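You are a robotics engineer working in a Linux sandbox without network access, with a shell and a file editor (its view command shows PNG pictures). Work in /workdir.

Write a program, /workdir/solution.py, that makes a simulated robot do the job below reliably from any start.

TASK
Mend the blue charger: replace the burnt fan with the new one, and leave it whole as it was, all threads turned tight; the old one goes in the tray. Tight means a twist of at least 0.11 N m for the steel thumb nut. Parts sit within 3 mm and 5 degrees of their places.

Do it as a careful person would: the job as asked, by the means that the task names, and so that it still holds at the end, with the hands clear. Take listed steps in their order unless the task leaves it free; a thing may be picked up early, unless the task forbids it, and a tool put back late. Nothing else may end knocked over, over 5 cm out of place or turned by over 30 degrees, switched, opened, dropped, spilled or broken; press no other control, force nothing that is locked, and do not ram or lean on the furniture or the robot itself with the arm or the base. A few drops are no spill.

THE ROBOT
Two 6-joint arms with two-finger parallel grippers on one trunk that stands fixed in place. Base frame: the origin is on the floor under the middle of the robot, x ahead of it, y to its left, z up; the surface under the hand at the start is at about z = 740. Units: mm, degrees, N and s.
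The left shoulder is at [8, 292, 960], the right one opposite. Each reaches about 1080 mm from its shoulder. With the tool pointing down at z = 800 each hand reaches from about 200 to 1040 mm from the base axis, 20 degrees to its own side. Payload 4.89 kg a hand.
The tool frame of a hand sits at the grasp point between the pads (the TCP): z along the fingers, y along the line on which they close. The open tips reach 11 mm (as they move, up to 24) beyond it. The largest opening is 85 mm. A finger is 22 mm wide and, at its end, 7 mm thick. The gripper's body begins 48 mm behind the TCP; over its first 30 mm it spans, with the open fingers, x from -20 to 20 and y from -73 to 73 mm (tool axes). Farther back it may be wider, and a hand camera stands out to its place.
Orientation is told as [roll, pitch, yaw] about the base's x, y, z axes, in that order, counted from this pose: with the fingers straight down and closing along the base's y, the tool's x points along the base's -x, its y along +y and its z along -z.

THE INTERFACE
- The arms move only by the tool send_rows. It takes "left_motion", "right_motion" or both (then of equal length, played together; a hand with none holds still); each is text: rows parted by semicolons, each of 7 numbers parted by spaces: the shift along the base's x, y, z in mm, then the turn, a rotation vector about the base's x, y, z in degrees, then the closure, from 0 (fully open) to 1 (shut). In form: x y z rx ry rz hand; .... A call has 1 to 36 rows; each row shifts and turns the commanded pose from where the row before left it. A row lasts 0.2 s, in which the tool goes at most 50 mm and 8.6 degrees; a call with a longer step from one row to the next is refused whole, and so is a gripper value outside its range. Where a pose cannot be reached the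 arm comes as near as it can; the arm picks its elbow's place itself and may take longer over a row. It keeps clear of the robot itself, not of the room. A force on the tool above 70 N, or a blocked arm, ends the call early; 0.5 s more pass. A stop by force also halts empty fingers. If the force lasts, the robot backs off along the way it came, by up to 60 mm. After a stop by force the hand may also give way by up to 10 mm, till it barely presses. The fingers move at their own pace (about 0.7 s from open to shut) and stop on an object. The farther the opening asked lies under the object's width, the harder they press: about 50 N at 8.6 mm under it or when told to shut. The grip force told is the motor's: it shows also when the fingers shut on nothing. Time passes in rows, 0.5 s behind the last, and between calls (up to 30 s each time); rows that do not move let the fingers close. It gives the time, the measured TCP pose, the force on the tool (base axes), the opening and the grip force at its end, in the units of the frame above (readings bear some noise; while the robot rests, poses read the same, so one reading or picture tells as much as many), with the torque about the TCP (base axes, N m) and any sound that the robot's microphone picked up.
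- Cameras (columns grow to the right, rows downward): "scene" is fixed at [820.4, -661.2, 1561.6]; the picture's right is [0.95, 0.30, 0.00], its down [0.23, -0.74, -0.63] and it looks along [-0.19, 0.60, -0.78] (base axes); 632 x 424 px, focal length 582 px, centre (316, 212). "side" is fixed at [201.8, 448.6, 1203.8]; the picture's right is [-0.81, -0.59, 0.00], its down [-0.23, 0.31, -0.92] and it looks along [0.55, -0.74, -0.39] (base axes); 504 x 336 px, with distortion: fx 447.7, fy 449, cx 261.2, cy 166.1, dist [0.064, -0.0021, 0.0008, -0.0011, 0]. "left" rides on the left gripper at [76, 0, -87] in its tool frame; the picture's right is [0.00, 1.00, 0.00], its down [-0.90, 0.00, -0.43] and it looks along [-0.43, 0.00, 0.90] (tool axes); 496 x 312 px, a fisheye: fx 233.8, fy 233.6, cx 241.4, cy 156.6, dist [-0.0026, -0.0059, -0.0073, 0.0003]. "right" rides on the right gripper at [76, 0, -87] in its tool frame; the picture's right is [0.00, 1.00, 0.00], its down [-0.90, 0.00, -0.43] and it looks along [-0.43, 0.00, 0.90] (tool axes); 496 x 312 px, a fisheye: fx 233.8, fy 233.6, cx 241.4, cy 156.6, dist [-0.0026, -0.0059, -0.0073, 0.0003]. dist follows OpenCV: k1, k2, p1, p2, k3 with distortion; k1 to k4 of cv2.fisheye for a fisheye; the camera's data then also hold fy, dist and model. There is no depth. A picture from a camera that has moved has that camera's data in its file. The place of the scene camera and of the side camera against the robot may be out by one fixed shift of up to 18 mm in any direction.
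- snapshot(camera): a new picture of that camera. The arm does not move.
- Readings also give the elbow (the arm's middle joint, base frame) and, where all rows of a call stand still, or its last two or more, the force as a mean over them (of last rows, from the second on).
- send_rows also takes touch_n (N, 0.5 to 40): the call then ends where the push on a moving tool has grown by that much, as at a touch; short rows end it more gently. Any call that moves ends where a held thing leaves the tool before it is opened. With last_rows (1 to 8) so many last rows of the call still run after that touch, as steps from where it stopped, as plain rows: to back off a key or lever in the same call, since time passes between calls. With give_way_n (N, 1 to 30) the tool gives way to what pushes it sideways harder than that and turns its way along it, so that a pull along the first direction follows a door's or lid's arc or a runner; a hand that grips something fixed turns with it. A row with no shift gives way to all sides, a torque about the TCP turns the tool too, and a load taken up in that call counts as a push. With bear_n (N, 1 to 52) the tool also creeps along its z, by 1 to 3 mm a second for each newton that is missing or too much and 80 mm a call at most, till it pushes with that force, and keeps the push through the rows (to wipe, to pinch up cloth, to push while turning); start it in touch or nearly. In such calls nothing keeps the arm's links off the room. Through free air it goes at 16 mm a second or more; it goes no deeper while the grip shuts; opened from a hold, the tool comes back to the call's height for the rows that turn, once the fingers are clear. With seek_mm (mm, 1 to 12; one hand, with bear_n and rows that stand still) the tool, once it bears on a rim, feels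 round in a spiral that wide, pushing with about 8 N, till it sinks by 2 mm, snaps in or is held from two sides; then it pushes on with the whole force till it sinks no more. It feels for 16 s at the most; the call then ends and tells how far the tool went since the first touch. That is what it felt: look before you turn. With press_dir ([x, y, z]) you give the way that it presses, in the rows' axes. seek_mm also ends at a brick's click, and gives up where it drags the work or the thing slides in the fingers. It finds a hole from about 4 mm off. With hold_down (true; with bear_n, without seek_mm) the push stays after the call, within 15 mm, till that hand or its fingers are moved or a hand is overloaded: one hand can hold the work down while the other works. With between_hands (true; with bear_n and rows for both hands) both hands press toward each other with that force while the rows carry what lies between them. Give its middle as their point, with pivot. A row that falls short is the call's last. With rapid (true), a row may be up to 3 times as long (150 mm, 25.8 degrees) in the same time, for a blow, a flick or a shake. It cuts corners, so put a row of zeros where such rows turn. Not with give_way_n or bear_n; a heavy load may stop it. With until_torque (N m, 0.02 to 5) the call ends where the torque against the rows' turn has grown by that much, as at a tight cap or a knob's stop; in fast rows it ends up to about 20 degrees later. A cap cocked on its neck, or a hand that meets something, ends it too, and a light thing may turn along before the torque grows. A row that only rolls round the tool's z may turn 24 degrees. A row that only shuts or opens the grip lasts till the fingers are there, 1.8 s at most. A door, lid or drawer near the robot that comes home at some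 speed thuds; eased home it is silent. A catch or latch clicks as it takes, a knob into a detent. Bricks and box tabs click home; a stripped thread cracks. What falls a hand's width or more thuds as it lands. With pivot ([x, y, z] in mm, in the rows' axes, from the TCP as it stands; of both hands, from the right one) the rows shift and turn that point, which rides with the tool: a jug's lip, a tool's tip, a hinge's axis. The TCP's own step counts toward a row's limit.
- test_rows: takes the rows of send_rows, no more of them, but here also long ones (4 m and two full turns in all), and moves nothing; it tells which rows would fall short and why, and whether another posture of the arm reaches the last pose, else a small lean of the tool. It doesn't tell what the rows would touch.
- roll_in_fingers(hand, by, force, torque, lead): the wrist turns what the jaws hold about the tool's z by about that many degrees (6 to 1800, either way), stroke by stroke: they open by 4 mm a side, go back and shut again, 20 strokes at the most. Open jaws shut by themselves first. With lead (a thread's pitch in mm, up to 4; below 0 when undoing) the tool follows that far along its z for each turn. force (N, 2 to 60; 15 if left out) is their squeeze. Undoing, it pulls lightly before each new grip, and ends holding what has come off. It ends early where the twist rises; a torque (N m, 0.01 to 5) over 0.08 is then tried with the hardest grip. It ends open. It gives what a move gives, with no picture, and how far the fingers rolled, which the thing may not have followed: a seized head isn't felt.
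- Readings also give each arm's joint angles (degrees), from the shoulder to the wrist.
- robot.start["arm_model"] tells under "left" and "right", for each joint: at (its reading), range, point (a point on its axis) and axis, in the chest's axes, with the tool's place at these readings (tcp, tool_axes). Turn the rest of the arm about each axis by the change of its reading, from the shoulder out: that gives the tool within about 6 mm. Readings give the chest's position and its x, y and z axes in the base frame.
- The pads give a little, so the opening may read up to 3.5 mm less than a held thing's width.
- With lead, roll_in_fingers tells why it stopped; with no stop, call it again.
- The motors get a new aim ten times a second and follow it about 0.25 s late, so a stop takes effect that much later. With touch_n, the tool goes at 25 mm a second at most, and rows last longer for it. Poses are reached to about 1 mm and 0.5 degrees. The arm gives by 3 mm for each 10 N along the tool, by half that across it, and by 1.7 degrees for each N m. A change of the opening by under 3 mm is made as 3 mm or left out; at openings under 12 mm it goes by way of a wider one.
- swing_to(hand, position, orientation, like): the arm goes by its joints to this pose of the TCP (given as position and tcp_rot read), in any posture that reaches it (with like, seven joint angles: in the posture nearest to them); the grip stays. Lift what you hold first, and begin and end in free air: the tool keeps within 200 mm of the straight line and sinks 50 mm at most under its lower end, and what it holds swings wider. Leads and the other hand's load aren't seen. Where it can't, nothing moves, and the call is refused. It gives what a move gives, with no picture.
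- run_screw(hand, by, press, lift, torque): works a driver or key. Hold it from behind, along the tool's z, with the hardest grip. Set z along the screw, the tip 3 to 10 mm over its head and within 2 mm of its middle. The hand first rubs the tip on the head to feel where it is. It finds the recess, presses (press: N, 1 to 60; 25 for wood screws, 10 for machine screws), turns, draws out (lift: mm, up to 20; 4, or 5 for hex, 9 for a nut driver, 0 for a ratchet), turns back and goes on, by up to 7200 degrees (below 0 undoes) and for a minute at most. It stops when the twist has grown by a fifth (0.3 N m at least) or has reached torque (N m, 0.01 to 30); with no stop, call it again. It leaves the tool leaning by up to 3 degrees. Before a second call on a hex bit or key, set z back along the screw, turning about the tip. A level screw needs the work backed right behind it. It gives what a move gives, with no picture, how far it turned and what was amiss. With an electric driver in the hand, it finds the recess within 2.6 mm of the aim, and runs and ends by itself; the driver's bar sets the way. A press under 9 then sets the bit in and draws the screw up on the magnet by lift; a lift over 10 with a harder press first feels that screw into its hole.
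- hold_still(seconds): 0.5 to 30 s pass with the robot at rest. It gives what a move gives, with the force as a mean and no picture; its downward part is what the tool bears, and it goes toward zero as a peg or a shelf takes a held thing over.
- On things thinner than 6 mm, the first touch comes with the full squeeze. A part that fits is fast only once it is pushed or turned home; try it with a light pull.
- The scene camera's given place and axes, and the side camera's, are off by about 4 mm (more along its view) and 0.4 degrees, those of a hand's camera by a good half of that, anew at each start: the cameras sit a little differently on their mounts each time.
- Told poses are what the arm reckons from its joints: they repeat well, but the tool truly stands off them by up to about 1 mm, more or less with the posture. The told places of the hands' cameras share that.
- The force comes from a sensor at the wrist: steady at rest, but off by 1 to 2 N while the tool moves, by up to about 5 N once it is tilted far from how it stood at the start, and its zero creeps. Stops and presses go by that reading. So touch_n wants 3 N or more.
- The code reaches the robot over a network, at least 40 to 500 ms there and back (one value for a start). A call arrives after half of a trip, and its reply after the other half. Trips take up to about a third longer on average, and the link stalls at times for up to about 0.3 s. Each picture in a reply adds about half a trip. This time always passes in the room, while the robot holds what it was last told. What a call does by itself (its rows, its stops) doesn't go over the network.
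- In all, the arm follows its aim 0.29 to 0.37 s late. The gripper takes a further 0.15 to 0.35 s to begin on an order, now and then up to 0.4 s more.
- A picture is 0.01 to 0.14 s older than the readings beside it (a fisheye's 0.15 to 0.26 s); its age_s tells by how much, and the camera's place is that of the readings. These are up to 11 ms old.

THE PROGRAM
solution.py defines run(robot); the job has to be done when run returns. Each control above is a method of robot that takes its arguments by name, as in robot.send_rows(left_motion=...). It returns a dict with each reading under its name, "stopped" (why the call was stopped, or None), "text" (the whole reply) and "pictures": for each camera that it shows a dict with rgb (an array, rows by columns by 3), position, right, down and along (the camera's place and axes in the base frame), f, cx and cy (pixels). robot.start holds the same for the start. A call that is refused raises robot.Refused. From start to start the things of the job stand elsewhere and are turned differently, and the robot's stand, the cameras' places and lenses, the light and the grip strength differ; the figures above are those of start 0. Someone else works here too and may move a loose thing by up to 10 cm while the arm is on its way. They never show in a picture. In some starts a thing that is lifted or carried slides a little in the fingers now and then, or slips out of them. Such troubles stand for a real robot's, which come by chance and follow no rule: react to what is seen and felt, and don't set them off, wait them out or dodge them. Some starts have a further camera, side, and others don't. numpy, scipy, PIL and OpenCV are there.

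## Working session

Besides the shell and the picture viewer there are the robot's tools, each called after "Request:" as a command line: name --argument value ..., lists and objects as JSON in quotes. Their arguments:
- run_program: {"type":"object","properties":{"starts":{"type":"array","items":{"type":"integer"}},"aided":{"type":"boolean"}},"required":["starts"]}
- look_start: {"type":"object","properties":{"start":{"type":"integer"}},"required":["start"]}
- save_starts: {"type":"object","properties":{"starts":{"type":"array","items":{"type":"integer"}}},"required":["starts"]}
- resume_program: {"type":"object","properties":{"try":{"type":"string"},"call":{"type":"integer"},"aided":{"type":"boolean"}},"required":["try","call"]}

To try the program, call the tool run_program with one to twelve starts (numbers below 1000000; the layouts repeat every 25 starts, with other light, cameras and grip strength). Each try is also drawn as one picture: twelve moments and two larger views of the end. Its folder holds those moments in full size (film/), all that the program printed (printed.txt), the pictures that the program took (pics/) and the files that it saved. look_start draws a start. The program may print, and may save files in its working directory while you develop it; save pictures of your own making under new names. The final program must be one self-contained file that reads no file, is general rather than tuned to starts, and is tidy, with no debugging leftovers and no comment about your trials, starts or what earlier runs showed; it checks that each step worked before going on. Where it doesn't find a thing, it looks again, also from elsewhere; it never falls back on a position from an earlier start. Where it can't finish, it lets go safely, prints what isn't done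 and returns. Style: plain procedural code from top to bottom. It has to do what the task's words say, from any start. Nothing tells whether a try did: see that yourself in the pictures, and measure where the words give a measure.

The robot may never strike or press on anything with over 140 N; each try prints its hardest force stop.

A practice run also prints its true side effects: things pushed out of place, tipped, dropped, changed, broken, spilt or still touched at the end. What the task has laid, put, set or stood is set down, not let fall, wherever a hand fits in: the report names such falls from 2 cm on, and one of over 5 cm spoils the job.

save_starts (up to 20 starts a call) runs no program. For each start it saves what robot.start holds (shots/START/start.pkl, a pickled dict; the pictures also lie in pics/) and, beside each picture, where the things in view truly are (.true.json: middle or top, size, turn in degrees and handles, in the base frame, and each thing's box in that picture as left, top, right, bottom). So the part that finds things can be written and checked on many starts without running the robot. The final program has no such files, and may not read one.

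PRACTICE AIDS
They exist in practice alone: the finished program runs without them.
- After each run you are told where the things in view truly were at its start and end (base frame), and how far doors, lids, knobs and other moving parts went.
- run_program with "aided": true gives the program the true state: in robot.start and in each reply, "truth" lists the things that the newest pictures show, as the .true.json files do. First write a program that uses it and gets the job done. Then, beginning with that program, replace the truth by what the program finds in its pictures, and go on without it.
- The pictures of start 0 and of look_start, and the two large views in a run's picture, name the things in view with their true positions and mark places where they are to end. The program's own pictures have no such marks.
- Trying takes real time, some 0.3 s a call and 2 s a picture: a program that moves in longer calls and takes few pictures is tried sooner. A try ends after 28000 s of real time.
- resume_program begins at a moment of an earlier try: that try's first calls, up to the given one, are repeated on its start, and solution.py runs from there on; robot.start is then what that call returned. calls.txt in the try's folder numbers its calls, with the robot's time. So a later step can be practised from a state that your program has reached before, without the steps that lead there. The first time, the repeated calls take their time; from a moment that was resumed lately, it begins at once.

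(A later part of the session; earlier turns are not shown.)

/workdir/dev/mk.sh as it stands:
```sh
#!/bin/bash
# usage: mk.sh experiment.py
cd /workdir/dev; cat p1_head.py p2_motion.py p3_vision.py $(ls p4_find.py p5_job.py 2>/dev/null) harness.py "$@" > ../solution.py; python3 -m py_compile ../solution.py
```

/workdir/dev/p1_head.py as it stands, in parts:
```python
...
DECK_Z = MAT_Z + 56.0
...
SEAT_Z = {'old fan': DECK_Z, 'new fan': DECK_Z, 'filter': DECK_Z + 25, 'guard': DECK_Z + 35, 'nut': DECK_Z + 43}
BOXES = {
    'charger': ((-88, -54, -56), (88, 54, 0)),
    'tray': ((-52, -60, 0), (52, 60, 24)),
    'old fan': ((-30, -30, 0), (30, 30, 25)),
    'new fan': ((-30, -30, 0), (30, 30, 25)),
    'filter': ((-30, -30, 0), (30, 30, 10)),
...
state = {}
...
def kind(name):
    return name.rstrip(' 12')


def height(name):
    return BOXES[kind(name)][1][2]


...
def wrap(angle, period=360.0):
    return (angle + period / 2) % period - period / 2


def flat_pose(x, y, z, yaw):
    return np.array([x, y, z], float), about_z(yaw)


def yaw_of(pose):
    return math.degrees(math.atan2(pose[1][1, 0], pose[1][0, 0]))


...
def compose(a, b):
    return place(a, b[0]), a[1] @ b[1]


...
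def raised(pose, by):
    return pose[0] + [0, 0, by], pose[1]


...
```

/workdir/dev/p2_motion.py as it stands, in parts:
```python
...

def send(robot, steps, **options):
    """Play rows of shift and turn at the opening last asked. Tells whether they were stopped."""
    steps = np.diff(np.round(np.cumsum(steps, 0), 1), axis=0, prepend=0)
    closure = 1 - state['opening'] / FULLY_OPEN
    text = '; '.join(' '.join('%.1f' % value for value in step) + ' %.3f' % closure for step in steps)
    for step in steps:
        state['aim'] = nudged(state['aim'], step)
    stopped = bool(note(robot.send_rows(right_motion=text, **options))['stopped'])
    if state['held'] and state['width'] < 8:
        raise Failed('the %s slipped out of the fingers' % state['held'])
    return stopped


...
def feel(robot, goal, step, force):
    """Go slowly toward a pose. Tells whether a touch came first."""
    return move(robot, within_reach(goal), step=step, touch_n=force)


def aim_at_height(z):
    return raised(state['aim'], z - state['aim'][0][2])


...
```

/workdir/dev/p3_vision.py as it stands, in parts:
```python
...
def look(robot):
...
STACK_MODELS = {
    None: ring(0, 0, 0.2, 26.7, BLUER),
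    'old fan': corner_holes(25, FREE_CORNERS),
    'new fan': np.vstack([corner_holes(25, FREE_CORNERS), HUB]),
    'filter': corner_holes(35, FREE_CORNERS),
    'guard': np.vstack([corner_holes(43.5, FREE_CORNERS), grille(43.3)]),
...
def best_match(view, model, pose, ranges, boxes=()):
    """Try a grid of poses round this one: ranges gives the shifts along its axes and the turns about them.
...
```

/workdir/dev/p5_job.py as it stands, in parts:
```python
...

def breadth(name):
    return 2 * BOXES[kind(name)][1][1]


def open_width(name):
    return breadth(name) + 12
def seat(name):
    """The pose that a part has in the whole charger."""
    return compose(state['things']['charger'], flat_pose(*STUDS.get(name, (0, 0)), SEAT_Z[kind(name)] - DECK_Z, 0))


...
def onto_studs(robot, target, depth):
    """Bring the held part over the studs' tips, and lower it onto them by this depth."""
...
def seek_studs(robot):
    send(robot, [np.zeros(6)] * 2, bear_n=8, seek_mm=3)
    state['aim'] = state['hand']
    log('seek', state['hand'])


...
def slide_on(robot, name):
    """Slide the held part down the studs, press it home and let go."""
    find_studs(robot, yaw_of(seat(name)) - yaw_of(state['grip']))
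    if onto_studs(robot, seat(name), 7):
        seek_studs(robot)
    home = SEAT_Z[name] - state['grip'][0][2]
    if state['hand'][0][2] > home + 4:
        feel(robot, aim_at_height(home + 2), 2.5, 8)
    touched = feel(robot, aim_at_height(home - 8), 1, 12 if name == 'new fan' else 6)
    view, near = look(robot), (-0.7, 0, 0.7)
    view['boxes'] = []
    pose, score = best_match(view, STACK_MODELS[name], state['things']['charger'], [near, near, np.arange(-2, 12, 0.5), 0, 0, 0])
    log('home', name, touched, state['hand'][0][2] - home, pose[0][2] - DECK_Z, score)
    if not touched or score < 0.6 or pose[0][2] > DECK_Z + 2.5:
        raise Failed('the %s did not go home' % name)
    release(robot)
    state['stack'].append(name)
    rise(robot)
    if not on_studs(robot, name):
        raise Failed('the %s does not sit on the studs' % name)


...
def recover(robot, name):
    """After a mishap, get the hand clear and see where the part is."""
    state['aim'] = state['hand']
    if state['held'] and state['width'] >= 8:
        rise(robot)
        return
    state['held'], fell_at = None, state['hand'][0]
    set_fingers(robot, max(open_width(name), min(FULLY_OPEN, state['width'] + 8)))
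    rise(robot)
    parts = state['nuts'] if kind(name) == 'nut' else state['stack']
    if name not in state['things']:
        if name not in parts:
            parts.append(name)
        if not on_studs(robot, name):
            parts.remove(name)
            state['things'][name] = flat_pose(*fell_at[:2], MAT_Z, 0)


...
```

Request:
resume_program --try "017_start109" --call 256

```text
start 109: the program ran to its end; ended at 533 s after 12 calls; force stops 0; side effects: fr filter is still touched; picture: runs/018_start109/film.png
truly, at the start (base frame, mm): blue charger middle [824.0, -26.0, 795.0], turned -48.0 degrees; new fan middle [582.0, -191.0, 754.0], turned 3.0 degrees; white dust filter middle [824.0, -26.0, 828.0], turned -48.0 degrees; grey finger guard middle [824.0, -26.0, 837.0], turned -48.0 degrees; steel thumb nut middle [789.0, -25.0, 848.0], turned -48.0 degrees; steel thumb nut middle [859.0, -28.0, 848.0], turned -48.0 degrees; burnt fan middle [827.0, -30.0, 810.0], turned -48.0 degrees; tray top [619.0, 41.0, 746.0], turned -10.0 degrees; silver finned converter middle [694.0, 310.0, 752.0], turned 3.0 degrees; tray middle [619.0, 41.0, 754.0], turned -10.0 degrees; brown return box right front ear middle [607.0, 400.0, 741.0], turned to -0.0 degrees (shut 90.0, open 0.0); brown return box right side middle [676.0, 399.0, 741.0], turned to 0.0 degrees (shut 90.0, open 0.0); brown return box right back ear middle [743.0, 400.0, 741.0], turned to 0.0 degrees (shut 90.0, open 0.0); brown return box inner wall middle [563.0, 500.0, 741.0], turned to 0.0 degrees (shut 90.0, open 0.0); brown return box wall top middle [585.0, 500.0, 741.0], turned to -0.0 degrees (shut 90.0, open 0.0); brown return box front wall middle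 [608.0, 500.0, 741.0], turned to -0.0 degrees (shut 90.0, open 0.0)
truly, at the end (base frame, mm): blue charger middle [823.0, -27.0, 796.0], turned -47.0 degrees; new fan middle [827.0, -30.0, 810.0], turned -47.0 degrees; white dust filter middle [824.0, -26.0, 828.0], turned -47.0 degrees; grey finger guard middle [690.0, -165.0, 746.0], turned -45.0 degrees; steel thumb nut middle [737.0, -97.0, 749.0], turned -33.0 degrees; steel thumb nut middle [785.0, -151.0, 749.0], turned -17.0 degrees; burnt fan middle [618.0, 41.0, 758.0], turned -11.0 degrees; tray top [619.0, 41.0, 746.0], turned -10.0 degrees; tray middle [619.0, 41.0, 754.0], turned -10.0 degrees; fan leaflet middle [1076.0, 31.0, 874.0], turned -89.0 degrees; brown return box inner wall middle [563.0, 500.0, 741.0], turned to 0.0 degrees (shut 90.0, open 0.0); brown return box wall top middle [585.0, 500.0, 741.0], turned to -0.0 degrees (shut 90.0, open 0.0); silver finned converter middle [694.0, 310.0, 752.0], turned 3.0 degrees; brown return box front wall middle [608.0, 500.0, 741.0], turned to -0.0 degrees (shut 90.0, open 0.0); brown return box right front ear middle [607.0, 400.0, 741.0], turned to -0.0 degrees (shut 90.0, open 0.0); brown return box left front ear middle [607.0, 600.0, 741.0], turned to -0.0 degrees (shut 90.0, open 0.0)
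truly, parts that move: brown return box right front ear turns from 90 (shut) to 0 (open) degrees: -0 at the start, -0 to -0 on the way, -0 at the end; brown return box right side turns from 90 (shut) to 0 (open) degrees: 0 at the start, 0 to 0 on the way, 0 at the end; brown return box right back ear turns from 90 (shut) to 0 (open) degrees: 0 at the start, 0 to 0 on the way, 0 at the end; brown return box inner wall turns from 90 (shut) to 0 (open) degrees: 0 at the start, 0 to 0 on the way, 0 at the end; brown return box wall top turns from 90 (shut) to 0 (open) degrees: -0 at the start, -0 to -0 on the way, -0 at the end; brown return box front wall turns from 90 (shut) to 0 (open) degrees: -0 at the start, -0 to -0 on the way, -0 at the end; brown return box left front ear turns from 90 (shut) to 0 (open) degrees: -0 at the start, -0 to -0 on the way, -0 at the end; brown return box left side turns from 90 (shut) to 0 (open) degrees: 0 at the start, 0 to 0 on the way, 0 at the end
-0.19] aim-goal [0.09 0.43 0.3 ] [-0.12 -0.01 -0.11] F [-0.2, -0.1, 0.2] [0.0, -0.04, 0.01] [18.3, 58.3, 0.0, 41.4, 100.0, 90.1, 65.6]
settle miss [ 0.01  0.17  0.    0.2  -0.22  0.31] aim-goal [0.09 0.63 0.2 ] [-0.12  0.19 -0.21] F [0.1, 0.3, 0.5] [-0.05, 0.01, 0.01] [18.3, 58.7, 0.0, 40.5, 98.9, 90.2, 66.1]
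feel False miss [-0.39 -0.33 12.    0.2  -0.22  0.31] aim-goal [  0.09   0.63 -11.3 ] [-0.12  0.19 -0.21] F [0.1, 0.1, 0.7] [-0.03, 0.01, 0.02] [18.3, 59.2, 0.0, 41.3, 100.3, 90.2, 66.1]
clock: 511.8
left_position: [450.0, 479.8, 1080.3]
left_tcp_rot: [0.0, 0.0, 0.1]
left_force: [-0.2, -0.4, 0.7]
left_ft_torque: [0.06, -0.02, 0.01]
left_grip_width: 85.1
left_finger_force: 0.0
left_joint angles: [-28.6, -16.2, 0.0, 112.9, 96.7, 90.0, -28.5]
left_elbow: [-41.1, 357.2, 1368.0]
right_position: [824.4, -26.1, 863.0]
right_tcp_rot: [-0.3, 0.0, -47.8]
right_force: [0.1, 0.1, 0.7]
right_ft_torque: [-0.03, 0.01, 0.02]
right_grip_width: 60.2
right_finger_force: 40.6
right_joint angles: [18.3, 59.2, 0.0, 41.3, 100.3, 90.2, 66.1]
right_elbow: [404.0, -298.2, 1177.1]
right joints allow a turn about the tool's z of: [110.0, -240.0]
chest position: [-0.2, -0.1, 960.2]
chest axes: [[1.0, 0.0, 0.0], [0.0, 1.0, 0.0], [0.0, 0.0, 1.0]]
still miss [-0.39 -0.33 11.9   0.2  -0.22  0.31] aim-goal [  0.09   0.63 -11.3 ] [-0.12  0.19 -0.21] F [0.2, 0.2, 0.8] [-0.03, 0.01, 0.01] [18.3, 59.2, 0.0, 41.3, 100.3, 90.1, 66.1]
seek miss [ 0.01 -0.43 31.1   0.41 -0.44 -0.09] aim-goal [  0.09   0.63 -11.3 ] [-0.12  0.19 -0.21] F [-9.7, -4.9, 9.0] [0.03, -0.12, 0.12] [18.4, 60.3, 0.0, 42.2, 101.9, 90.3, 65.8]
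clock: 532.5
left_position: [449.5, 479.8, 1080.6]
left_tcp_rot: [0.0, -0.1, 0.1]
left_force: [-0.2, -0.7, 1.0]
left_mean force: [-0.22, -0.41, 0.79]
left_ft_torque: [0.1, -0.03, 0.02]
left_grip_width: 85.1
left_finger_force: 0.0
left_joint angles: [-28.6, -16.2, 0.0, 112.9, 96.7, 89.9, -28.5]
left_elbow: [-41.1, 357.2, 1368.0]
right_position: [824.0, -26.0, 843.9]
right_tcp_rot: [-0.6, 0.0, -47.4]
right_force: [-9.7, -4.9, 9.0]
right_mean force: [0.63, 0.25, 7.05]
right_ft_torque: [0.03, -0.12, 0.12]
right_grip_width: 60.2
right_finger_force: 40.2
right_joint angles: [18.4, 60.3, 0.0, 42.2, 101.9, 90.3, 65.8]
right_elbow: [408.0, -297.0, 1171.0]
right joints allow a turn about the tool's z of: [110.0, -240.0]
the right tool went since the first touch: [-0.4, 0.2, 0.2]
chest position: [-0.6, -0.2, 960.2]
chest axes: [[1.0, 0.0, 0.0005], [0.0, 1.0, 0.0001], [-0.0005, -0.0001, 1.0]]
```

```bash
cd /workdir/runs; grep 'miss\|stretch' 018_start109/printed.txt | cut -c1-220
```

```text
stretch 873.8304481794894 0.00017442911106031552
go miss [ 0.01 -0.03  0.3   0.01  0.28 -0.19] aim-goal [-0.01  0.03 -0.  ] [-0.02 -0.01 -0.01] F [-0.3, 0.2, 1.0] [-0.05, -0.05, 0.0] [18.3, 58.3, 0.0, 41.5, 100.0, 90.1, 65.6]
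settle miss [ 0.11 -0.03  0.5   0.2  -0.22  0.31] aim-goal [-0.01  0.03  0.2 ] [-0.02  0.19 -0.11] F [0.0, 0.4, 0.8] [-0.07, -0.02, 0.0] [18.3, 58.8, 0.0, 40.5, 99.0, 90.2, 66.1]
settle miss [ 0.01  0.27 -0.2   0.2  -0.22 -0.19] aim-goal [0.09 0.03 0.5 ] [0.08 0.09 0.09] F [0.1, 0.3, 0.6] [-0.06, 0.0, 0.0] [18.3, 58.7, 0.0, 40.4, 98.9, 90.2, 65.6]
settle miss [ 0.01  0.37 -0.1  -0.42  0.02 -0.19] aim-goal [0.09 0.23 0.4 ] [ 0.18 -0.01 -0.01] F [0.0, -0.1, 0.3] [-0.01, -0.02, 0.02] [18.2, 58.3, 0.0, 41.4, 99.9, 89.6, 65.4]
settle miss [ 0.01  0.27 -0.1   0.01  0.28 -0.19] aim-goal [0.09 0.43 0.3 ] [-0.12 -0.01 -0.11] F [-0.2, -0.1, 0.2] [0.0, -0.04, 0.01] [18.3, 58.3, 0.0, 41.4, 100.0, 90.1, 65.6]
settle miss [ 0.01  0.17  0.    0.2  -0.22  0.31] aim-goal [0.09 0.63 0.2 ] [-0.12  0.19 -0.21] F [0.1, 0.3, 0.5] [-0.05, 0.01, 0.01] [18.3, 58.7, 0.0, 40.5, 98.9, 90.2, 66.1]
feel False miss [-0.39 -0.33 12.    0.2  -0.22  0.31] aim-goal [  0.09   0.63 -11.3 ] [-0.12  0.19 -0.21] F [0.1, 0.1, 0.7] [-0.03, 0.01, 0.02] [18.3, 59.2, 0.0, 41.3, 100.3, 90.2, 66.1]
still miss [-0.39 -0.33 11.9   0.2  -0.22  0.31] aim-goal [  0.09   0.63 -11.3 ] [-0.12  0.19 -0.21] F [0.2, 0.2, 0.8] [-0.03, 0.01, 0.01] [18.3, 59.2, 0.0, 41.3, 100.3, 90.1, 66.1]
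seek miss [ 0.01 -0.43 31.1   0.41 -0.44 -0.09] aim-goal [  0.09   0.63 -11.3 ] [-0.12  0.19 -0.21] F [-9.7, -4.9, 9.0] [0.03, -0.12, 0.12] [18.4, 60.3, 0.0, 42.2, 101.9, 90.3, 65.8]
```

```bash
cd /workdir/dev; python3 - <<'EOF'
import re
p=open('p5_job.py').read()
p=p.replace("""    if onto_studs(robot, seat(name), 7):
        seek_studs(robot)
    home = SEAT_Z[name] - state['grip'][0][2]
    if state['hand'][0][2] > home + 4:
        feel(robot, aim_at_height(home + 2), 2.5, 8)
    touched = feel(robot, aim_at_height(home - 8), 1, 12 if name == 'new fan' else 6)
    view, near = look(robot), (-0.7, 0, 0.7)
    view['boxes'] = []
    pose, score = best_match(view, STACK_MODELS[name], state['things']['charger'], [near, near, np.arange(-2, 12, 0.5), 0, 0, 0])
""","""    if onto_studs(robot, seat(name), 7) and feel(robot, raised(state['aim'], -6), 1, 7):
        seek_studs(robot)
    home = SEAT_Z[name] - state['grip'][0][2]
    if state['hand'][0][2] > home + 4:
        feel(robot, aim_at_height(home + 2), 2.5, 8)
    touched = feel(robot, aim_at_height(home - 8), 1, 12 if name == 'new fan' else 6)
    view, near, part = look(robot), np.arange(-2, 2.1, 0.5), compose(state['hand'], state['grip'])
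    view['boxes'] = []
    yaw = yaw_of(part) + wrap(yaw_of(seat(name)) - yaw_of(part), 90)
    pose, score = best_match(view, STACK_MODELS[name], flat_pose(*part[0][:2], DECK_Z, yaw),
                             [near, near, np.arange(-2, 12, 0.5), 0, 0, (-0.7, 0, 0.7)])
""")
open('p5_job.py','w').write(p)
p=open('p2_motion.py').read()
p=p.replace("if state['held'] and state['width'] < 8:","if state['held'] and not is_gripped(state['held']):")
p=p.replace('''def send(robot, steps''','''def is_gripped(name):
    return state['width'] > breadth(name) - 5


def send(robot, steps''')
open('p2_motion.py','w').write(p)
p=open('p5_job.py').read()
p=p.replace('''def breadth(name):
    return 2 * BOXES[kind(name)][1][1]


''','')
p=p.replace("if state['held'] and state['width'] >= 8:","if state['held'] and is_gripped(name):")
open('p5_job.py','w').write(p)
p=open('p1_head.py').read()
p=p.replace('''def height(name):''','''def breadth(name):
    return 2 * BOXES[kind(name)][1][1]


def height(name):''')
open('p1_head.py','w').write(p)
EOF
./mk.sh; tail -25 ../runs/017_start109/log.txt | cut -c1-160
```

```text
 786s c403 p104 search guard (842.5 -107.5 742.0 | 60.0) 0.19
 790s c405 p105 lookout guard (527.5 275.0 742.0 | 0.0) 0.28
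 794s c407 p106 measure guard (529.3 285.6 742.0 | -0.0) 0.22 0.45
 794s c407 p106 search guard (780.0 -235.0 742.0 | 66.0) 0.27
 799s c409 p107 measure guard (777.9 -227.6 742.0 | 62.6) 0.19 0.31
 799s c409 p107 search guard (890.0 57.5 742.0 | 24.0) 0.27
 802s c411 p108 measure guard (894.5 57.7 742.0 | 18.2) 0.10 0.34
 802s c411 p108 search guard (747.5 2.5 742.0 | 42.0) 0.32
 805s c413 p109 measure guard (748.6 -1.7 742.0 | 41.7) 0.37 0.42
 805s c413 p109 search guard (780.0 17.5 742.0 | 42.0) 0.26
 809s c415 p110 lookout guard (670.0 265.0 742.0 | 54.0) 0.25
 814s c417 p111 measure guard (667.9 272.4 742.0 | 48.0) 0.22 0.47
 814s c417 p111 search guard (487.5 237.5 742.0 | 48.0) 0.27
 818s c419 p112 measure guard (490.5 248.4 742.0 | 54.1) 0.23 0.35
 818s c419 p112 search guard (525.0 282.5 742.0 | 6.0) 0.27
 821s c421 p113 measure guard (523.4 287.1 742.0 | 0.5) 0.25 0.46
 821s c421 p113 search guard (902.5 272.5 742.0 | 48.0) 0.25
 825s c423 p114 measure guard (907.9 265.3 742.0 | 42.6) 0.09 0.39
 825s c423 p114 search guard (845.0 282.5 742.0 | 84.0) 0.21
 831s c425 p115 lookout guard (792.5 57.5 742.0 | 42.0) 0.29
 836s c427 p116 measure guard (788.2 45.8 742.0 | 38.0) 0.21 0.34
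 836s c427 p116 search guard (900.0 275.0 742.0 | 84.0) 0.31
 841s c429 p116 PRINT Mishap: the hand could not reach its aim.
 845s c432 p116 PRINT Mishap: the hand could not reach its aim.
 845s c432 p116 PRINT Stopped: the guard could not be brought to its place. Not done: put the guard back, screw the first nut tight, screw the second nut tight.
```

Request:
run_program --starts '[201,202,203,204,206,207,208,210,211,212,214,216]'

```text
start 201: the program ran to its end; ended at 873 s after 585 calls; force stops 0; side effects: none; picture: runs/019_start201/film.png
truly, at the start (base frame, mm): blue charger middle [657.0, -105.0, 795.0], turned -97.0 degrees; new fan middle [596.0, -268.0, 754.0], turned 53.0 degrees; white dust filter middle [657.0, -105.0, 828.0], turned -97.0 degrees; grey finger guard middle [657.0, -105.0, 837.0], turned -97.0 degrees; steel thumb nut middle [636.0, -77.0, 848.0], turned -97.0 degrees; steel thumb nut middle [679.0, -133.0, 848.0], turned -97.0 degrees; burnt fan middle [657.0, -109.0, 810.0], turned -97.0 degrees; tray top [659.0, 90.0, 746.0], turned -90.0 degrees; silver finned converter middle [644.0, 211.0, 752.0], turned 3.0 degrees; tray middle [659.0, 90.0, 754.0], turned -90.0 degrees; brown return box right front ear middle [556.0, 300.0, 741.0], turned to -0.0 degrees (shut 90.0, open 0.0); brown return box right side middle [626.0, 300.0, 741.0], turned to 0.0 degrees (shut 90.0, open 0.0); brown return box right back ear middle [693.0, 300.0, 741.0], turned to 0.0 degrees (shut 90.0, open 0.0); brown return box wall top middle [535.0, 400.0, 741.0], turned to -0.0 degrees (shut 90.0, open 0.0); brown return box front wall middle [557.0, 400.0, 741.0], turned to -0.0 degrees (shut 90.0, open 0.0);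 brown return box inner wall middle [513.0, 400.0, 741.0], turned to 0.0 degrees (shut 90.0, open 0.0)
truly, at the end (base frame, mm): blue charger middle [657.0, -105.0, 795.0], turned -97.0 degrees; new fan middle [596.0, -268.0, 754.0], turned 53.0 degrees; white dust filter middle [658.0, -105.0, 828.0], turned -97.0 degrees; grey finger guard middle [694.0, -136.0, 826.0], turned -152.0 degrees; steel thumb nut middle [547.0, -91.0, 749.0], turned -133.0 degrees; steel thumb nut middle [767.0, -118.0, 749.0], turned 47.0 degrees; burnt fan middle [657.0, -109.0, 810.0], turned -97.0 degrees; tray top [659.0, 90.0, 746.0], turned -90.0 degrees; fan leaflet middle [1008.0, -69.0, 874.0], turned -89.0 degrees; brown return box inner wall middle [513.0, 400.0, 741.0], turned to 0.0 degrees (shut 90.0, open 0.0); brown return box left front ear middle [556.0, 501.0, 741.0], turned to -0.0 degrees (shut 90.0, open 0.0); brown return box wall top middle [535.0, 400.0, 741.0], turned to -0.0 degrees (shut 90.0, open 0.0); tray middle [659.0, 90.0, 754.0], turned -90.0 degrees; brown return box front wall middle [557.0, 400.0, 741.0], turned to -0.0 degrees (shut 90.0, open 0.0); brown return box left side middle [626.0, 501.0, 741.0], turned to 0.0 degrees (shut 90.0, open 0.0); brown return box middle [626.0, 400.0, 741.0], turned -90.0 degrees
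truly, parts that move: brown return box right front ear turns from 90 (shut) to 0 (open) degrees: -0 at the start, -0 to -0 on the way, -0 at the end; brown return box right side turns from 90 (shut) to 0 (open) degrees: 0 at the start, 0 to 0 on the way, 0 at the end; brown return box right back ear turns from 90 (shut) to 0 (open) degrees: 0 at the start, 0 to 0 on the way, 0 at the end; brown return box wall top turns from 90 (shut) to 0 (open) degrees: -0 at the start, -0 to -0 on the way, -0 at the end; brown return box front wall turns from 90 (shut) to 0 (open) degrees: -0 at the start, -0 to -0 on the way, -0 at the end; brown return box inner wall turns from 90 (shut) to 0 (open) degrees: 0 at the start, 0 to 0 on the way, 0 at the end; brown return box left front ear turns from 90 (shut) to 0 (open) degrees: -0 at the start, -0 to -0 on the way, -0 at the end; brown return box left side turns from 90 (shut) to 0 (open) degrees: 0 at the start, 0 to 0 on the way, 0 at the end
Mishap: the guard slipped out of the fingers.
Mishap: the guard is not to be found.
Mishap: the guard is not to be found.
Mishap: the guard is not to be found.
Mishap: the guard is not to be found.
Mishap: the guard is not to be found.
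Stopped: the guard could not be brought to its place. Not done: take off the guard, take off the filter, put the burnt fan in the tray, fit the new fan, put the filter back, put the guard back, screw the first nut tight, screw the second nut tight.

start 202: the program ran to its end; ended at 955 s after 449 calls; force stops 0; side effects: none; picture: runs/019_start202/film.png
truly, at the start (base frame, mm): blue charger middle [630.0, -51.0, 795.0], turned -77.0 degrees; new fan middle [794.0, -9.0, 754.0], turned 57.0 degrees; white dust filter middle [630.0, -51.0, 828.0], turned -77.0 degrees; grey finger guard middle [630.0, -51.0, 837.0], turned -77.0 degrees; steel thumb nut middle [600.0, -33.0, 848.0], turned -77.0 degrees; steel thumb nut middle [660.0, -70.0, 848.0], turned -77.0 degrees; burnt fan middle [631.0, -56.0, 810.0], turned -77.0 degrees; tray top [710.0, 190.0, 746.0], turned -90.0 degrees; silver finned converter middle [694.0, 310.0, 752.0], turned 3.0 degrees; tray middle [710.0, 190.0, 754.0], turned -90.0 degrees; brown return box right front ear middle [607.0, 400.0, 741.0], turned to -0.0 degrees (shut 90.0, open 0.0); brown return box right side middle [676.0, 399.0, 741.0], turned to 0.0 degrees (shut 90.0, open 0.0); brown return box right back ear middle [743.0, 400.0, 741.0], turned to 0.0 degrees (shut 90.0, open 0.0); brown return box front wall middle [608.0, 500.0, 741.0], turned to -0.0 degrees (shut 90.0, open 0.0); brown return box wall top middle [585.0, 500.0, 741.0], turned to -0.0 degrees (shut 90.0, open 0.0); brown return box inner wall middle [563.0, 500.0, 741.0], turned to 0.0 degrees (shut 90.0, open 0.0)
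truly, at the end (base frame, mm): blue charger middle [630.0, -52.0, 795.0], turned -77.0 degrees; new fan middle [631.0, -56.0, 810.0], turned -77.0 degrees; white dust filter middle [630.0, -52.0, 828.0], turned -77.0 degrees; grey finger guard middle [630.0, -51.0, 837.0], turned -77.0 degrees; steel thumb nut middle [600.0, -33.0, 848.0], turned 20.0 degrees; steel thumb nut middle [660.0, -70.0, 848.0], turned -154.0 degrees; burnt fan middle [697.0, 190.0, 758.0], turned -91.0 degrees; tray top [707.0, 190.0, 746.0], turned -90.0 degrees; tray middle [707.0, 190.0, 754.0], turned -90.0 degrees; silver finned converter middle [694.0, 310.0, 752.0], turned 3.0 degrees; brown return box inner wall middle [563.0, 500.0, 741.0], turned to 0.0 degrees (shut 90.0, open 0.0); brown return box wall top middle [585.0, 500.0, 741.0], turned to -0.0 degrees (shut 90.0, open 0.0); brown return box right side middle [676.0, 399.0, 741.0], turned to 0.0 degrees (shut 90.0, open 0.0); brown return box right back ear middle [743.0, 400.0, 741.0], turned to 0.0 degrees (shut 90.0, open 0.0); brown return box front wall middle [608.0, 500.0, 741.0], turned to -0.0 degrees (shut 90.0, open 0.0); brown return box right front ear middle [607.0, 400.0, 741.0], turned to -0.0 degrees (shut 90.0, open 0.0)
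truly, parts that move: brown return box right front ear turns from 90 (shut) to 0 (open) degrees: -0 at the start, -0 to -0 on the way, -0 at the end; brown return box right side turns from 90 (shut) to 0 (open) degrees: 0 at the start, 0 to 0 on the way, 0 at the end; brown return box right back ear turns from 90 (shut) to 0 (open) degrees: 0 at the start, 0 to 0 on the way, 0 at the end; brown return box front wall turns from 90 (shut) to 0 (open) degrees: -0 at the start, -0 to -0 on the way, -0 at the end; brown return box wall top turns from 90 (shut) to 0 (open) degrees: -0 at the start, -0 to -0 on the way, -0 at the end; brown return box inner wall turns from 90 (shut) to 0 (open) degrees: 0 at the start, 0 to 0 on the way, 0 at the end; brown return box left front ear turns from 90 (shut) to 0 (open) degrees: -0 at the start, -0 to -0 on the way, -0 at the end; brown return box left side turns from 90 (shut) to 0 (open) degrees: 0 at the start, 0 to 0 on the way, 0 at the end
Done: the new fan is in, both nuts are tight and the burnt fan is in the tray.

start 203: the program ran to its end; ended at 800 s after 389 calls; force stops 0; side effects: none; picture: runs/019_start203/film.png
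truly, at the start (base frame, mm): blue charger middle [738.0, -36.0, 795.0], turned -63.0 degrees; new fan middle [802.0, -218.0, 754.0], turned -68.0 degrees; white dust filter middle [738.0, -36.0, 828.0], turned -63.0 degrees; grey finger guard middle [738.0, -36.0, 837.0], turned -63.0 degrees; steel thumb nut middle [704.0, -25.0, 848.0], turned -63.0 degrees; steel thumb nut middle [771.0, -47.0, 848.0], turned -63.0 degrees; burnt fan middle [740.0, -40.0, 810.0], turned -63.0 degrees; tray top [810.0, 140.0, 746.0], turned -90.0 degrees; silver finned converter middle [794.0, 260.0, 752.0], turned 3.0 degrees; brown return box right front ear middle [707.0, 350.0, 741.0], turned to -0.0 degrees (shut 90.0, open 0.0); tray middle [810.0, 140.0, 754.0], turned -90.0 degrees; brown return box right side middle [776.0, 349.0, 741.0], turned to 0.0 degrees (shut 90.0, open 0.0); brown return box right back ear middle [843.0, 350.0, 741.0], turned to 0.0 degrees (shut 90.0, open 0.0); brown return box inner wall middle [663.0, 450.0, 741.0], turned to 0.0 degrees (shut 90.0, open 0.0); brown return box wall top middle [685.0, 450.0, 741.0], turned to -0.0 degrees (shut 90.0, open 0.0); brown return box front wall middle [708.0, 450.0, 741.0], turned to -0.0 degrees (shut 90.0, open 0.0)
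truly, at the end (base frame, mm): blue charger middle [736.0, -37.0, 795.0], turned -62.0 degrees; new fan middle [739.0, -41.0, 810.0], turned -62.0 degrees; white dust filter middle [737.0, -36.0, 828.0], turned -62.0 degrees; grey finger guard middle [737.0, -36.0, 837.0], turned -62.0 degrees; steel thumb nut middle [833.0, -143.0, 749.0], turned 120.0 degrees; steel thumb nut middle [670.0, 98.0, 749.0], turned -149.0 degrees; burnt fan middle [807.0, 139.0, 758.0], turned -90.0 degrees; tray top [809.0, 140.0, 746.0], turned -90.0 degrees; fan leaflet middle [1086.0, -28.0, 874.0], turned -105.0 degrees; tray middle [809.0, 140.0, 754.0], turned -90.0 degrees; brown return box inner wall middle [663.0, 450.0, 741.0], turned to 0.0 degrees (shut 90.0, open 0.0); brown return box wall top middle [685.0, 450.0, 741.0], turned to -0.0 degrees (shut 90.0, open 0.0); brown return box front wall middle [708.0, 450.0, 741.0], turned to -0.0 degrees (shut 90.0, open 0.0); brown return box left front ear middle [707.0, 550.0, 741.0], turned to -0.0 degrees (shut 90.0, open 0.0); brown return box right front ear middle [707.0, 350.0, 741.0], turned to -0.0 degrees (shut 90.0, open 0.0)
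truly, parts that move: brown return box right front ear turns from 90 (shut) to 0 (open) degrees: -0 at the start, -0 to -0 on the way, -0 at the end; brown return box right side turns from 90 (shut) to 0 (open) degrees: 0 at the start, 0 to 0 on the way, 0 at the end; brown return box right back ear turns from 90 (shut) to 0 (open) degrees: 0 at the start, 0 to 0 on the way, 0 at the end; brown return box inner wall turns from 90 (shut) to 0 (open) degrees: 0 at the start, 0 to 0 on the way, 0 at the end; brown return box wall top turns from 90 (shut) to 0 (open) degrees: -0 at the start, -0 to -0 on the way, -0 at the end; brown return box front wall turns from 90 (shut) to 0 (open) degrees: -0 at the start, -0 to -0 on the way, -0 at the end; brown return box left front ear turns from 90 (shut) to 0 (open) degrees: -0 at the start, -0 to -0 on the way, -0 at the end; brown return box right lid wing turns from 90 (shut) to 0 (open) degrees: 0 at the start, 0 to 0 on the way, 0 at the end
Mishap: the nut 1 has moved.
Mishap: the thread of the nut 1 did not catch.
Mishap: the nut 1 did not find its stud.
Mishap: the nut 1 did not find its stud.
Mishap: the nut 1 did not find its stud.
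Mishap: the nut 1 did not find its stud.
Stopped: the nut 1 could not be brought to its place. Not done: screw the first nut tight, screw the second nut tight.

start 204: the program ran to its end; ended at 809 s after 446 calls; force stops 0; side effects: none; picture: runs/019_start204/film.png
truly, at the start (base frame, mm): blue charger middle [852.0, -175.0, 795.0], turned -28.0 degrees; new fan middle [738.0, -353.0, 754.0], turned 158.0 degrees; white dust filter middle [852.0, -175.0, 828.0], turned -28.0 degrees; grey finger guard middle [852.0, -175.0, 837.0], turned -28.0 degrees; steel thumb nut middle [818.0, -185.0, 848.0], turned -28.0 degrees; steel thumb nut middle [886.0, -165.0, 848.0], turned -28.0 degrees; burnt fan middle [856.0, -177.0, 810.0], turned -28.0 degrees; tray top [760.0, -10.0, 746.0], turned -90.0 degrees; brown return box right front ear middle [657.0, 200.0, 741.0], turned to -0.0 degrees (shut 90.0, open 0.0); brown return box inner wall middle [613.0, 300.0, 741.0], turned to 0.0 degrees (shut 90.0, open 0.0); brown return box wall top middle [635.0, 300.0, 741.0], turned to -0.0 degrees (shut 90.0, open 0.0); brown return box front wall middle [657.0, 300.0, 741.0], turned to -0.0 degrees (shut 90.0, open 0.0); silver finned converter middle [744.0, 111.0, 752.0], turned 3.0 degrees; brown return box right side middle [726.0, 200.0, 741.0], turned to 0.0 degrees (shut 90.0, open 0.0); brown return box middle [726.0, 300.0, 741.0], turned -90.0 degrees
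truly, at the end (base frame, mm): blue charger middle [851.0, -175.0, 795.0], turned -28.0 degrees; new fan middle [856.0, -178.0, 810.0], turned -28.0 degrees; white dust filter middle [851.0, -175.0, 828.0], turned -28.0 degrees; grey finger guard middle [851.0, -175.0, 837.0], turned -28.0 degrees; steel thumb nut middle [818.0, -186.0, 848.0], turned 75.0 degrees; steel thumb nut middle [885.0, -165.0, 848.0], turned 154.0 degrees; burnt fan middle [760.0, -10.0, 758.0], turned -90.0 degrees; tray top [760.0, -10.0, 746.0], turned -90.0 degrees; tray middle [760.0, -10.0, 754.0], turned -90.0 degrees; silver finned converter middle [744.0, 111.0, 752.0], turned 3.0 degrees; brown return box right back ear middle [793.0, 200.0, 741.0], turned to 0.0 degrees (shut 90.0, open 0.0); brown return box right lid wing middle [859.0, 210.0, 741.0], turned to 0.0 degrees (shut 90.0, open 0.0); brown return box right side middle [726.0, 200.0, 741.0], turned to 0.0 degrees (shut 90.0, open 0.0); brown return box right front ear middle [657.0, 200.0, 741.0], turned to -0.0 degrees (shut 90.0, open 0.0); fan leaflet middle [1102.0, -187.0, 874.0], turned -99.0 degrees; brown return box back wall middle [794.0, 300.0, 741.0], turned to 0.0 degrees (shut 90.0, open 0.0)
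truly, parts that move: brown return box right front ear turns from 90 (shut) to 0 (open) degrees: -0 at the start, -0 to -0 on the way, -0 at the end; brown return box inner wall turns from 90 (shut) to 0 (open) degrees: 0 at the start, 0 to 0 on the way, 0 at the end; brown return box wall top turns from 90 (shut) to 0 (open) degrees: -0 at the start, -0 to -0 on the way, -0 at the end; brown return box front wall turns from 90 (shut) to 0 (open) degrees: -0 at the start, -0 to -0 on the way, -0 at the end; brown return box right side turns from 90 (shut) to 0 (open) degrees: 0 at the start, 0 to 0 on the way, 0 at the end; brown return box left front ear turns from 90 (shut) to 0 (open) degrees: -0 at the start, -0 to -0 on the way, -0 at the end; brown return box left side turns from 90 (shut) to 0 (open) degrees: 0 at the start, 0 to 0 on the way, 0 at the end; brown return box right back ear turns from 90 (shut) to 0 (open) degrees: 0 at the start, 0 to 0 on the way, 0 at the end
Done: the new fan is in, both nuts are tight and the burnt fan is in the tray.

start 206: the program ran to its end; ended at 820 s after 470 calls; force stops 0; side effects: none; picture: runs/019_start206/film.png
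truly, at the start (base frame, mm): blue charger middle [723.0, -79.0, 795.0], turned -124.0 degrees; new fan middle [900.0, -73.0, 754.0], turned 110.0 degrees; white dust filter middle [723.0, -79.0, 828.0], turned -124.0 degrees; grey finger guard middle [723.0, -79.0, 837.0], turned -124.0 degrees; steel thumb nut middle [717.0, -44.0, 848.0], turned -124.0 degrees; steel thumb nut middle [730.0, -114.0, 848.0], turned -124.0 degrees; burnt fan middle [721.0, -83.0, 810.0], turned -124.0 degrees; tray top [809.0, 90.0, 746.0], turned -90.0 degrees; brown return box right front ear middle [706.0, 300.0, 741.0], turned to -0.0 degrees (shut 90.0, open 0.0); silver finned converter middle [794.0, 211.0, 752.0], turned 3.0 degrees
truly, at the end (base frame, mm): blue charger middle [723.0, -79.0, 795.0], turned -124.0 degrees; new fan middle [721.0, -82.0, 810.0], turned -124.0 degrees; white dust filter middle [701.0, 36.0, 772.0], turned 165.0 degrees; grey finger guard middle [773.0, -242.0, 746.0], turned -105.0 degrees; steel thumb nut middle [807.0, -156.0, 749.0], turned -14.0 degrees; steel thumb nut middle [661.0, 27.0, 749.0], turned 171.0 degrees; burnt fan middle [810.0, 90.0, 758.0], turned -90.0 degrees; tray top [809.0, 90.0, 746.0], turned -90.0 degrees; tray middle [809.0, 90.0, 754.0], turned -90.0 degrees; fan leaflet middle [1061.0, -88.0, 874.0], turned -88.0 degrees; silver finned converter middle [794.0, 211.0, 752.0], turned 3.0 degrees; brown return box inner wall middle [663.0, 400.0, 741.0], turned to 0.0 degrees (shut 90.0, open 0.0); brown return box wall top middle [685.0, 400.0, 741.0], turned to -0.0 degrees (shut 90.0, open 0.0); brown return box left front ear middle [706.0, 501.0, 741.0], turned to -0.0 degrees (shut 90.0, open 0.0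); brown return box front wall middle [707.0, 400.0, 741.0], turned to -0.0 degrees (shut 90.0, open 0.0); brown return box right side middle [776.0, 300.0, 741.0], turned to 0.0 degrees (shut 90.0, open 0.0)
truly, parts that move: brown return box right front ear turns from 90 (shut) to 0 (open) degrees: -0 at the start, -0 to -0 on the way, -0 at the end; brown return box inner wall turns from 90 (shut) to 0 (open) degrees: 0 at the start, 0 to 0 on the way, 0 at the end; brown return box wall top turns from 90 (shut) to 0 (open) degrees: -0 at the start, -0 to -0 on the way, -0 at the end; brown return box left front ear turns from 90 (shut) to 0 (open) degrees: -0 at the start, -0 to -0 on the way, -0 at the end; brown return box front wall turns from 90 (shut) to 0 (open) degrees: -0 at the start, -0 to -0 on the way, -0 at the end; brown return box right side turns from 90 (shut) to 0 (open) degrees: 0 at the start, 0 to 0 on the way, 0 at the end; brown return box right back ear turns from 90 (shut) to 0 (open) degrees: 0 at the start, 0 to 0 on the way, 0 at the end; brown return box right lid wing turns from 90 (shut) to 0 (open) degrees: 0 at the start, 0 to 0 on the way, 0 at the end
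Mishap: the filter slipped out of the fingers.
Mishap: the fingers missed the filter.
Mishap: the fingers missed the filter.
Mishap: the fingers missed the filter.
Mishap: the filter is not to be found.
Mishap: the filter is not to be found.
Stopped: the filter could not be brought to its place. Not done: put the filter back, put the guard back, screw the first nut tight, screw the second nut tight.

start 207: the program ran to its end; ended at 838 s after 463 calls; force stops 0; side effects: none; picture: runs/019_start207/film.png
truly, at the start (base frame, mm): blue charger middle [592.0, -107.0, 795.0], turned -97.0 degrees; new fan middle [741.0, -92.0, 754.0], turned 103.0 degrees; white dust filter middle [592.0, -107.0, 828.0], turned -97.0 degrees; grey finger guard middle [592.0, -107.0, 837.0], turned -97.0 degrees; steel thumb nut middle [570.0, -79.0, 848.0], turned -97.0 degrees; steel thumb nut middle [614.0, -135.0, 848.0], turned -97.0 degrees; burnt fan middle [591.0, -111.0, 810.0], turned -97.0 degrees; tray top [660.0, 90.0, 746.0], turned -90.0 degrees; silver finned converter middle [644.0, 210.0, 752.0], turned 3.0 degrees; brown return box right front ear middle [557.0, 300.0, 741.0], turned to -0.0 degrees (shut 90.0, open 0.0); tray middle [660.0, 90.0, 754.0], turned -90.0 degrees; brown return box right side middle [626.0, 299.0, 741.0], turned to 0.0 degrees (shut 90.0, open 0.0); brown return box right back ear middle [693.0, 300.0, 741.0], turned to 0.0 degrees (shut 90.0, open 0.0); brown return box wall top middle [535.0, 400.0, 741.0], turned to -0.0 degrees (shut 90.0, open 0.0); brown return box inner wall middle [513.0, 400.0, 741.0], turned to 0.0 degrees (shut 90.0, open 0.0); brown return box front wall middle [558.0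, 400.0, 741.0], turned to -0.0 degrees (shut 90.0, open 0.0)
truly, at the end (base frame, mm): blue charger middle [591.0, -107.0, 795.0], turned -97.0 degrees; new fan middle [590.0, -112.0, 810.0], turned -97.0 degrees; white dust filter middle [591.0, -107.0, 828.0], turned -97.0 degrees; grey finger guard middle [591.0, -107.0, 837.0], turned -97.0 degrees; steel thumb nut middle [569.0, -79.0, 848.0], turned 30.0 degrees; steel thumb nut middle [613.0, -135.0, 848.0], turned 60.0 degrees; burnt fan middle [659.0, 91.0, 758.0], turned -90.0 degrees; tray top [660.0, 90.0, 746.0], turned -90.0 degrees; tray middle [660.0, 90.0, 754.0], turned -90.0 degrees; silver finned converter middle [644.0, 210.0, 752.0], turned 3.0 degrees; fan leaflet middle [916.0, -93.0, 874.0], turned -95.0 degrees; brown return box right back ear middle [693.0, 300.0, 741.0], turned to 0.0 degrees (shut 90.0, open 0.0); brown return box right lid wing middle [759.0, 310.0, 741.0], turned to 0.0 degrees (shut 90.0, open 0.0); brown return box right side middle [626.0, 299.0, 741.0], turned to 0.0 degrees (shut 90.0, open 0.0); brown return box inner wall middle [513.0, 400.0, 741.0], turned to 0.0 degrees (shut 90.0, open 0.0); brown return box left front ear middle [557.0, 500.0, 741.0], turned to -0.0 degrees (shut 90.0, open 0.0)
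truly, parts that move: brown return box right front ear turns from 90 (shut) to 0 (open) degrees: -0 at the start, -0 to -0 on the way, -0 at the end; brown return box right side turns from 90 (shut) to 0 (open) degrees: 0 at the start, 0 to 0 on the way, 0 at the end; brown return box right back ear turns from 90 (shut) to 0 (open) degrees: 0 at the start, 0 to 0 on the way, 0 at the end; brown return box wall top turns from 90 (shut) to 0 (open) degrees: -0 at the start, -0 to -0 on the way, -0 at the end; brown return box inner wall turns from 90 (shut) to 0 (open) degrees: 0 at the start, 0 to 0 on the way, 0 at the end; brown return box front wall turns from 90 (shut) to 0 (open) degrees: -0 at the start, -0 to -0 on the way, -0 at the end; brown return box left front ear turns from 90 (shut) to 0 (open) degrees: -0 at the start, -0 to -0 on the way, -0 at the end; brown return box left side turns from 90 (shut) to 0 (open) degrees: 0 at the start, 0 to 0 on the way, 0 at the end
Mishap: the nut 2 has moved.
Done: the new fan is in, both nuts are tight and the burnt fan is in the tray.

start 208: the program ran to its end; ended at 970 s after 463 calls; force stops 0; side effects: none; picture: runs/019_start208/film.png
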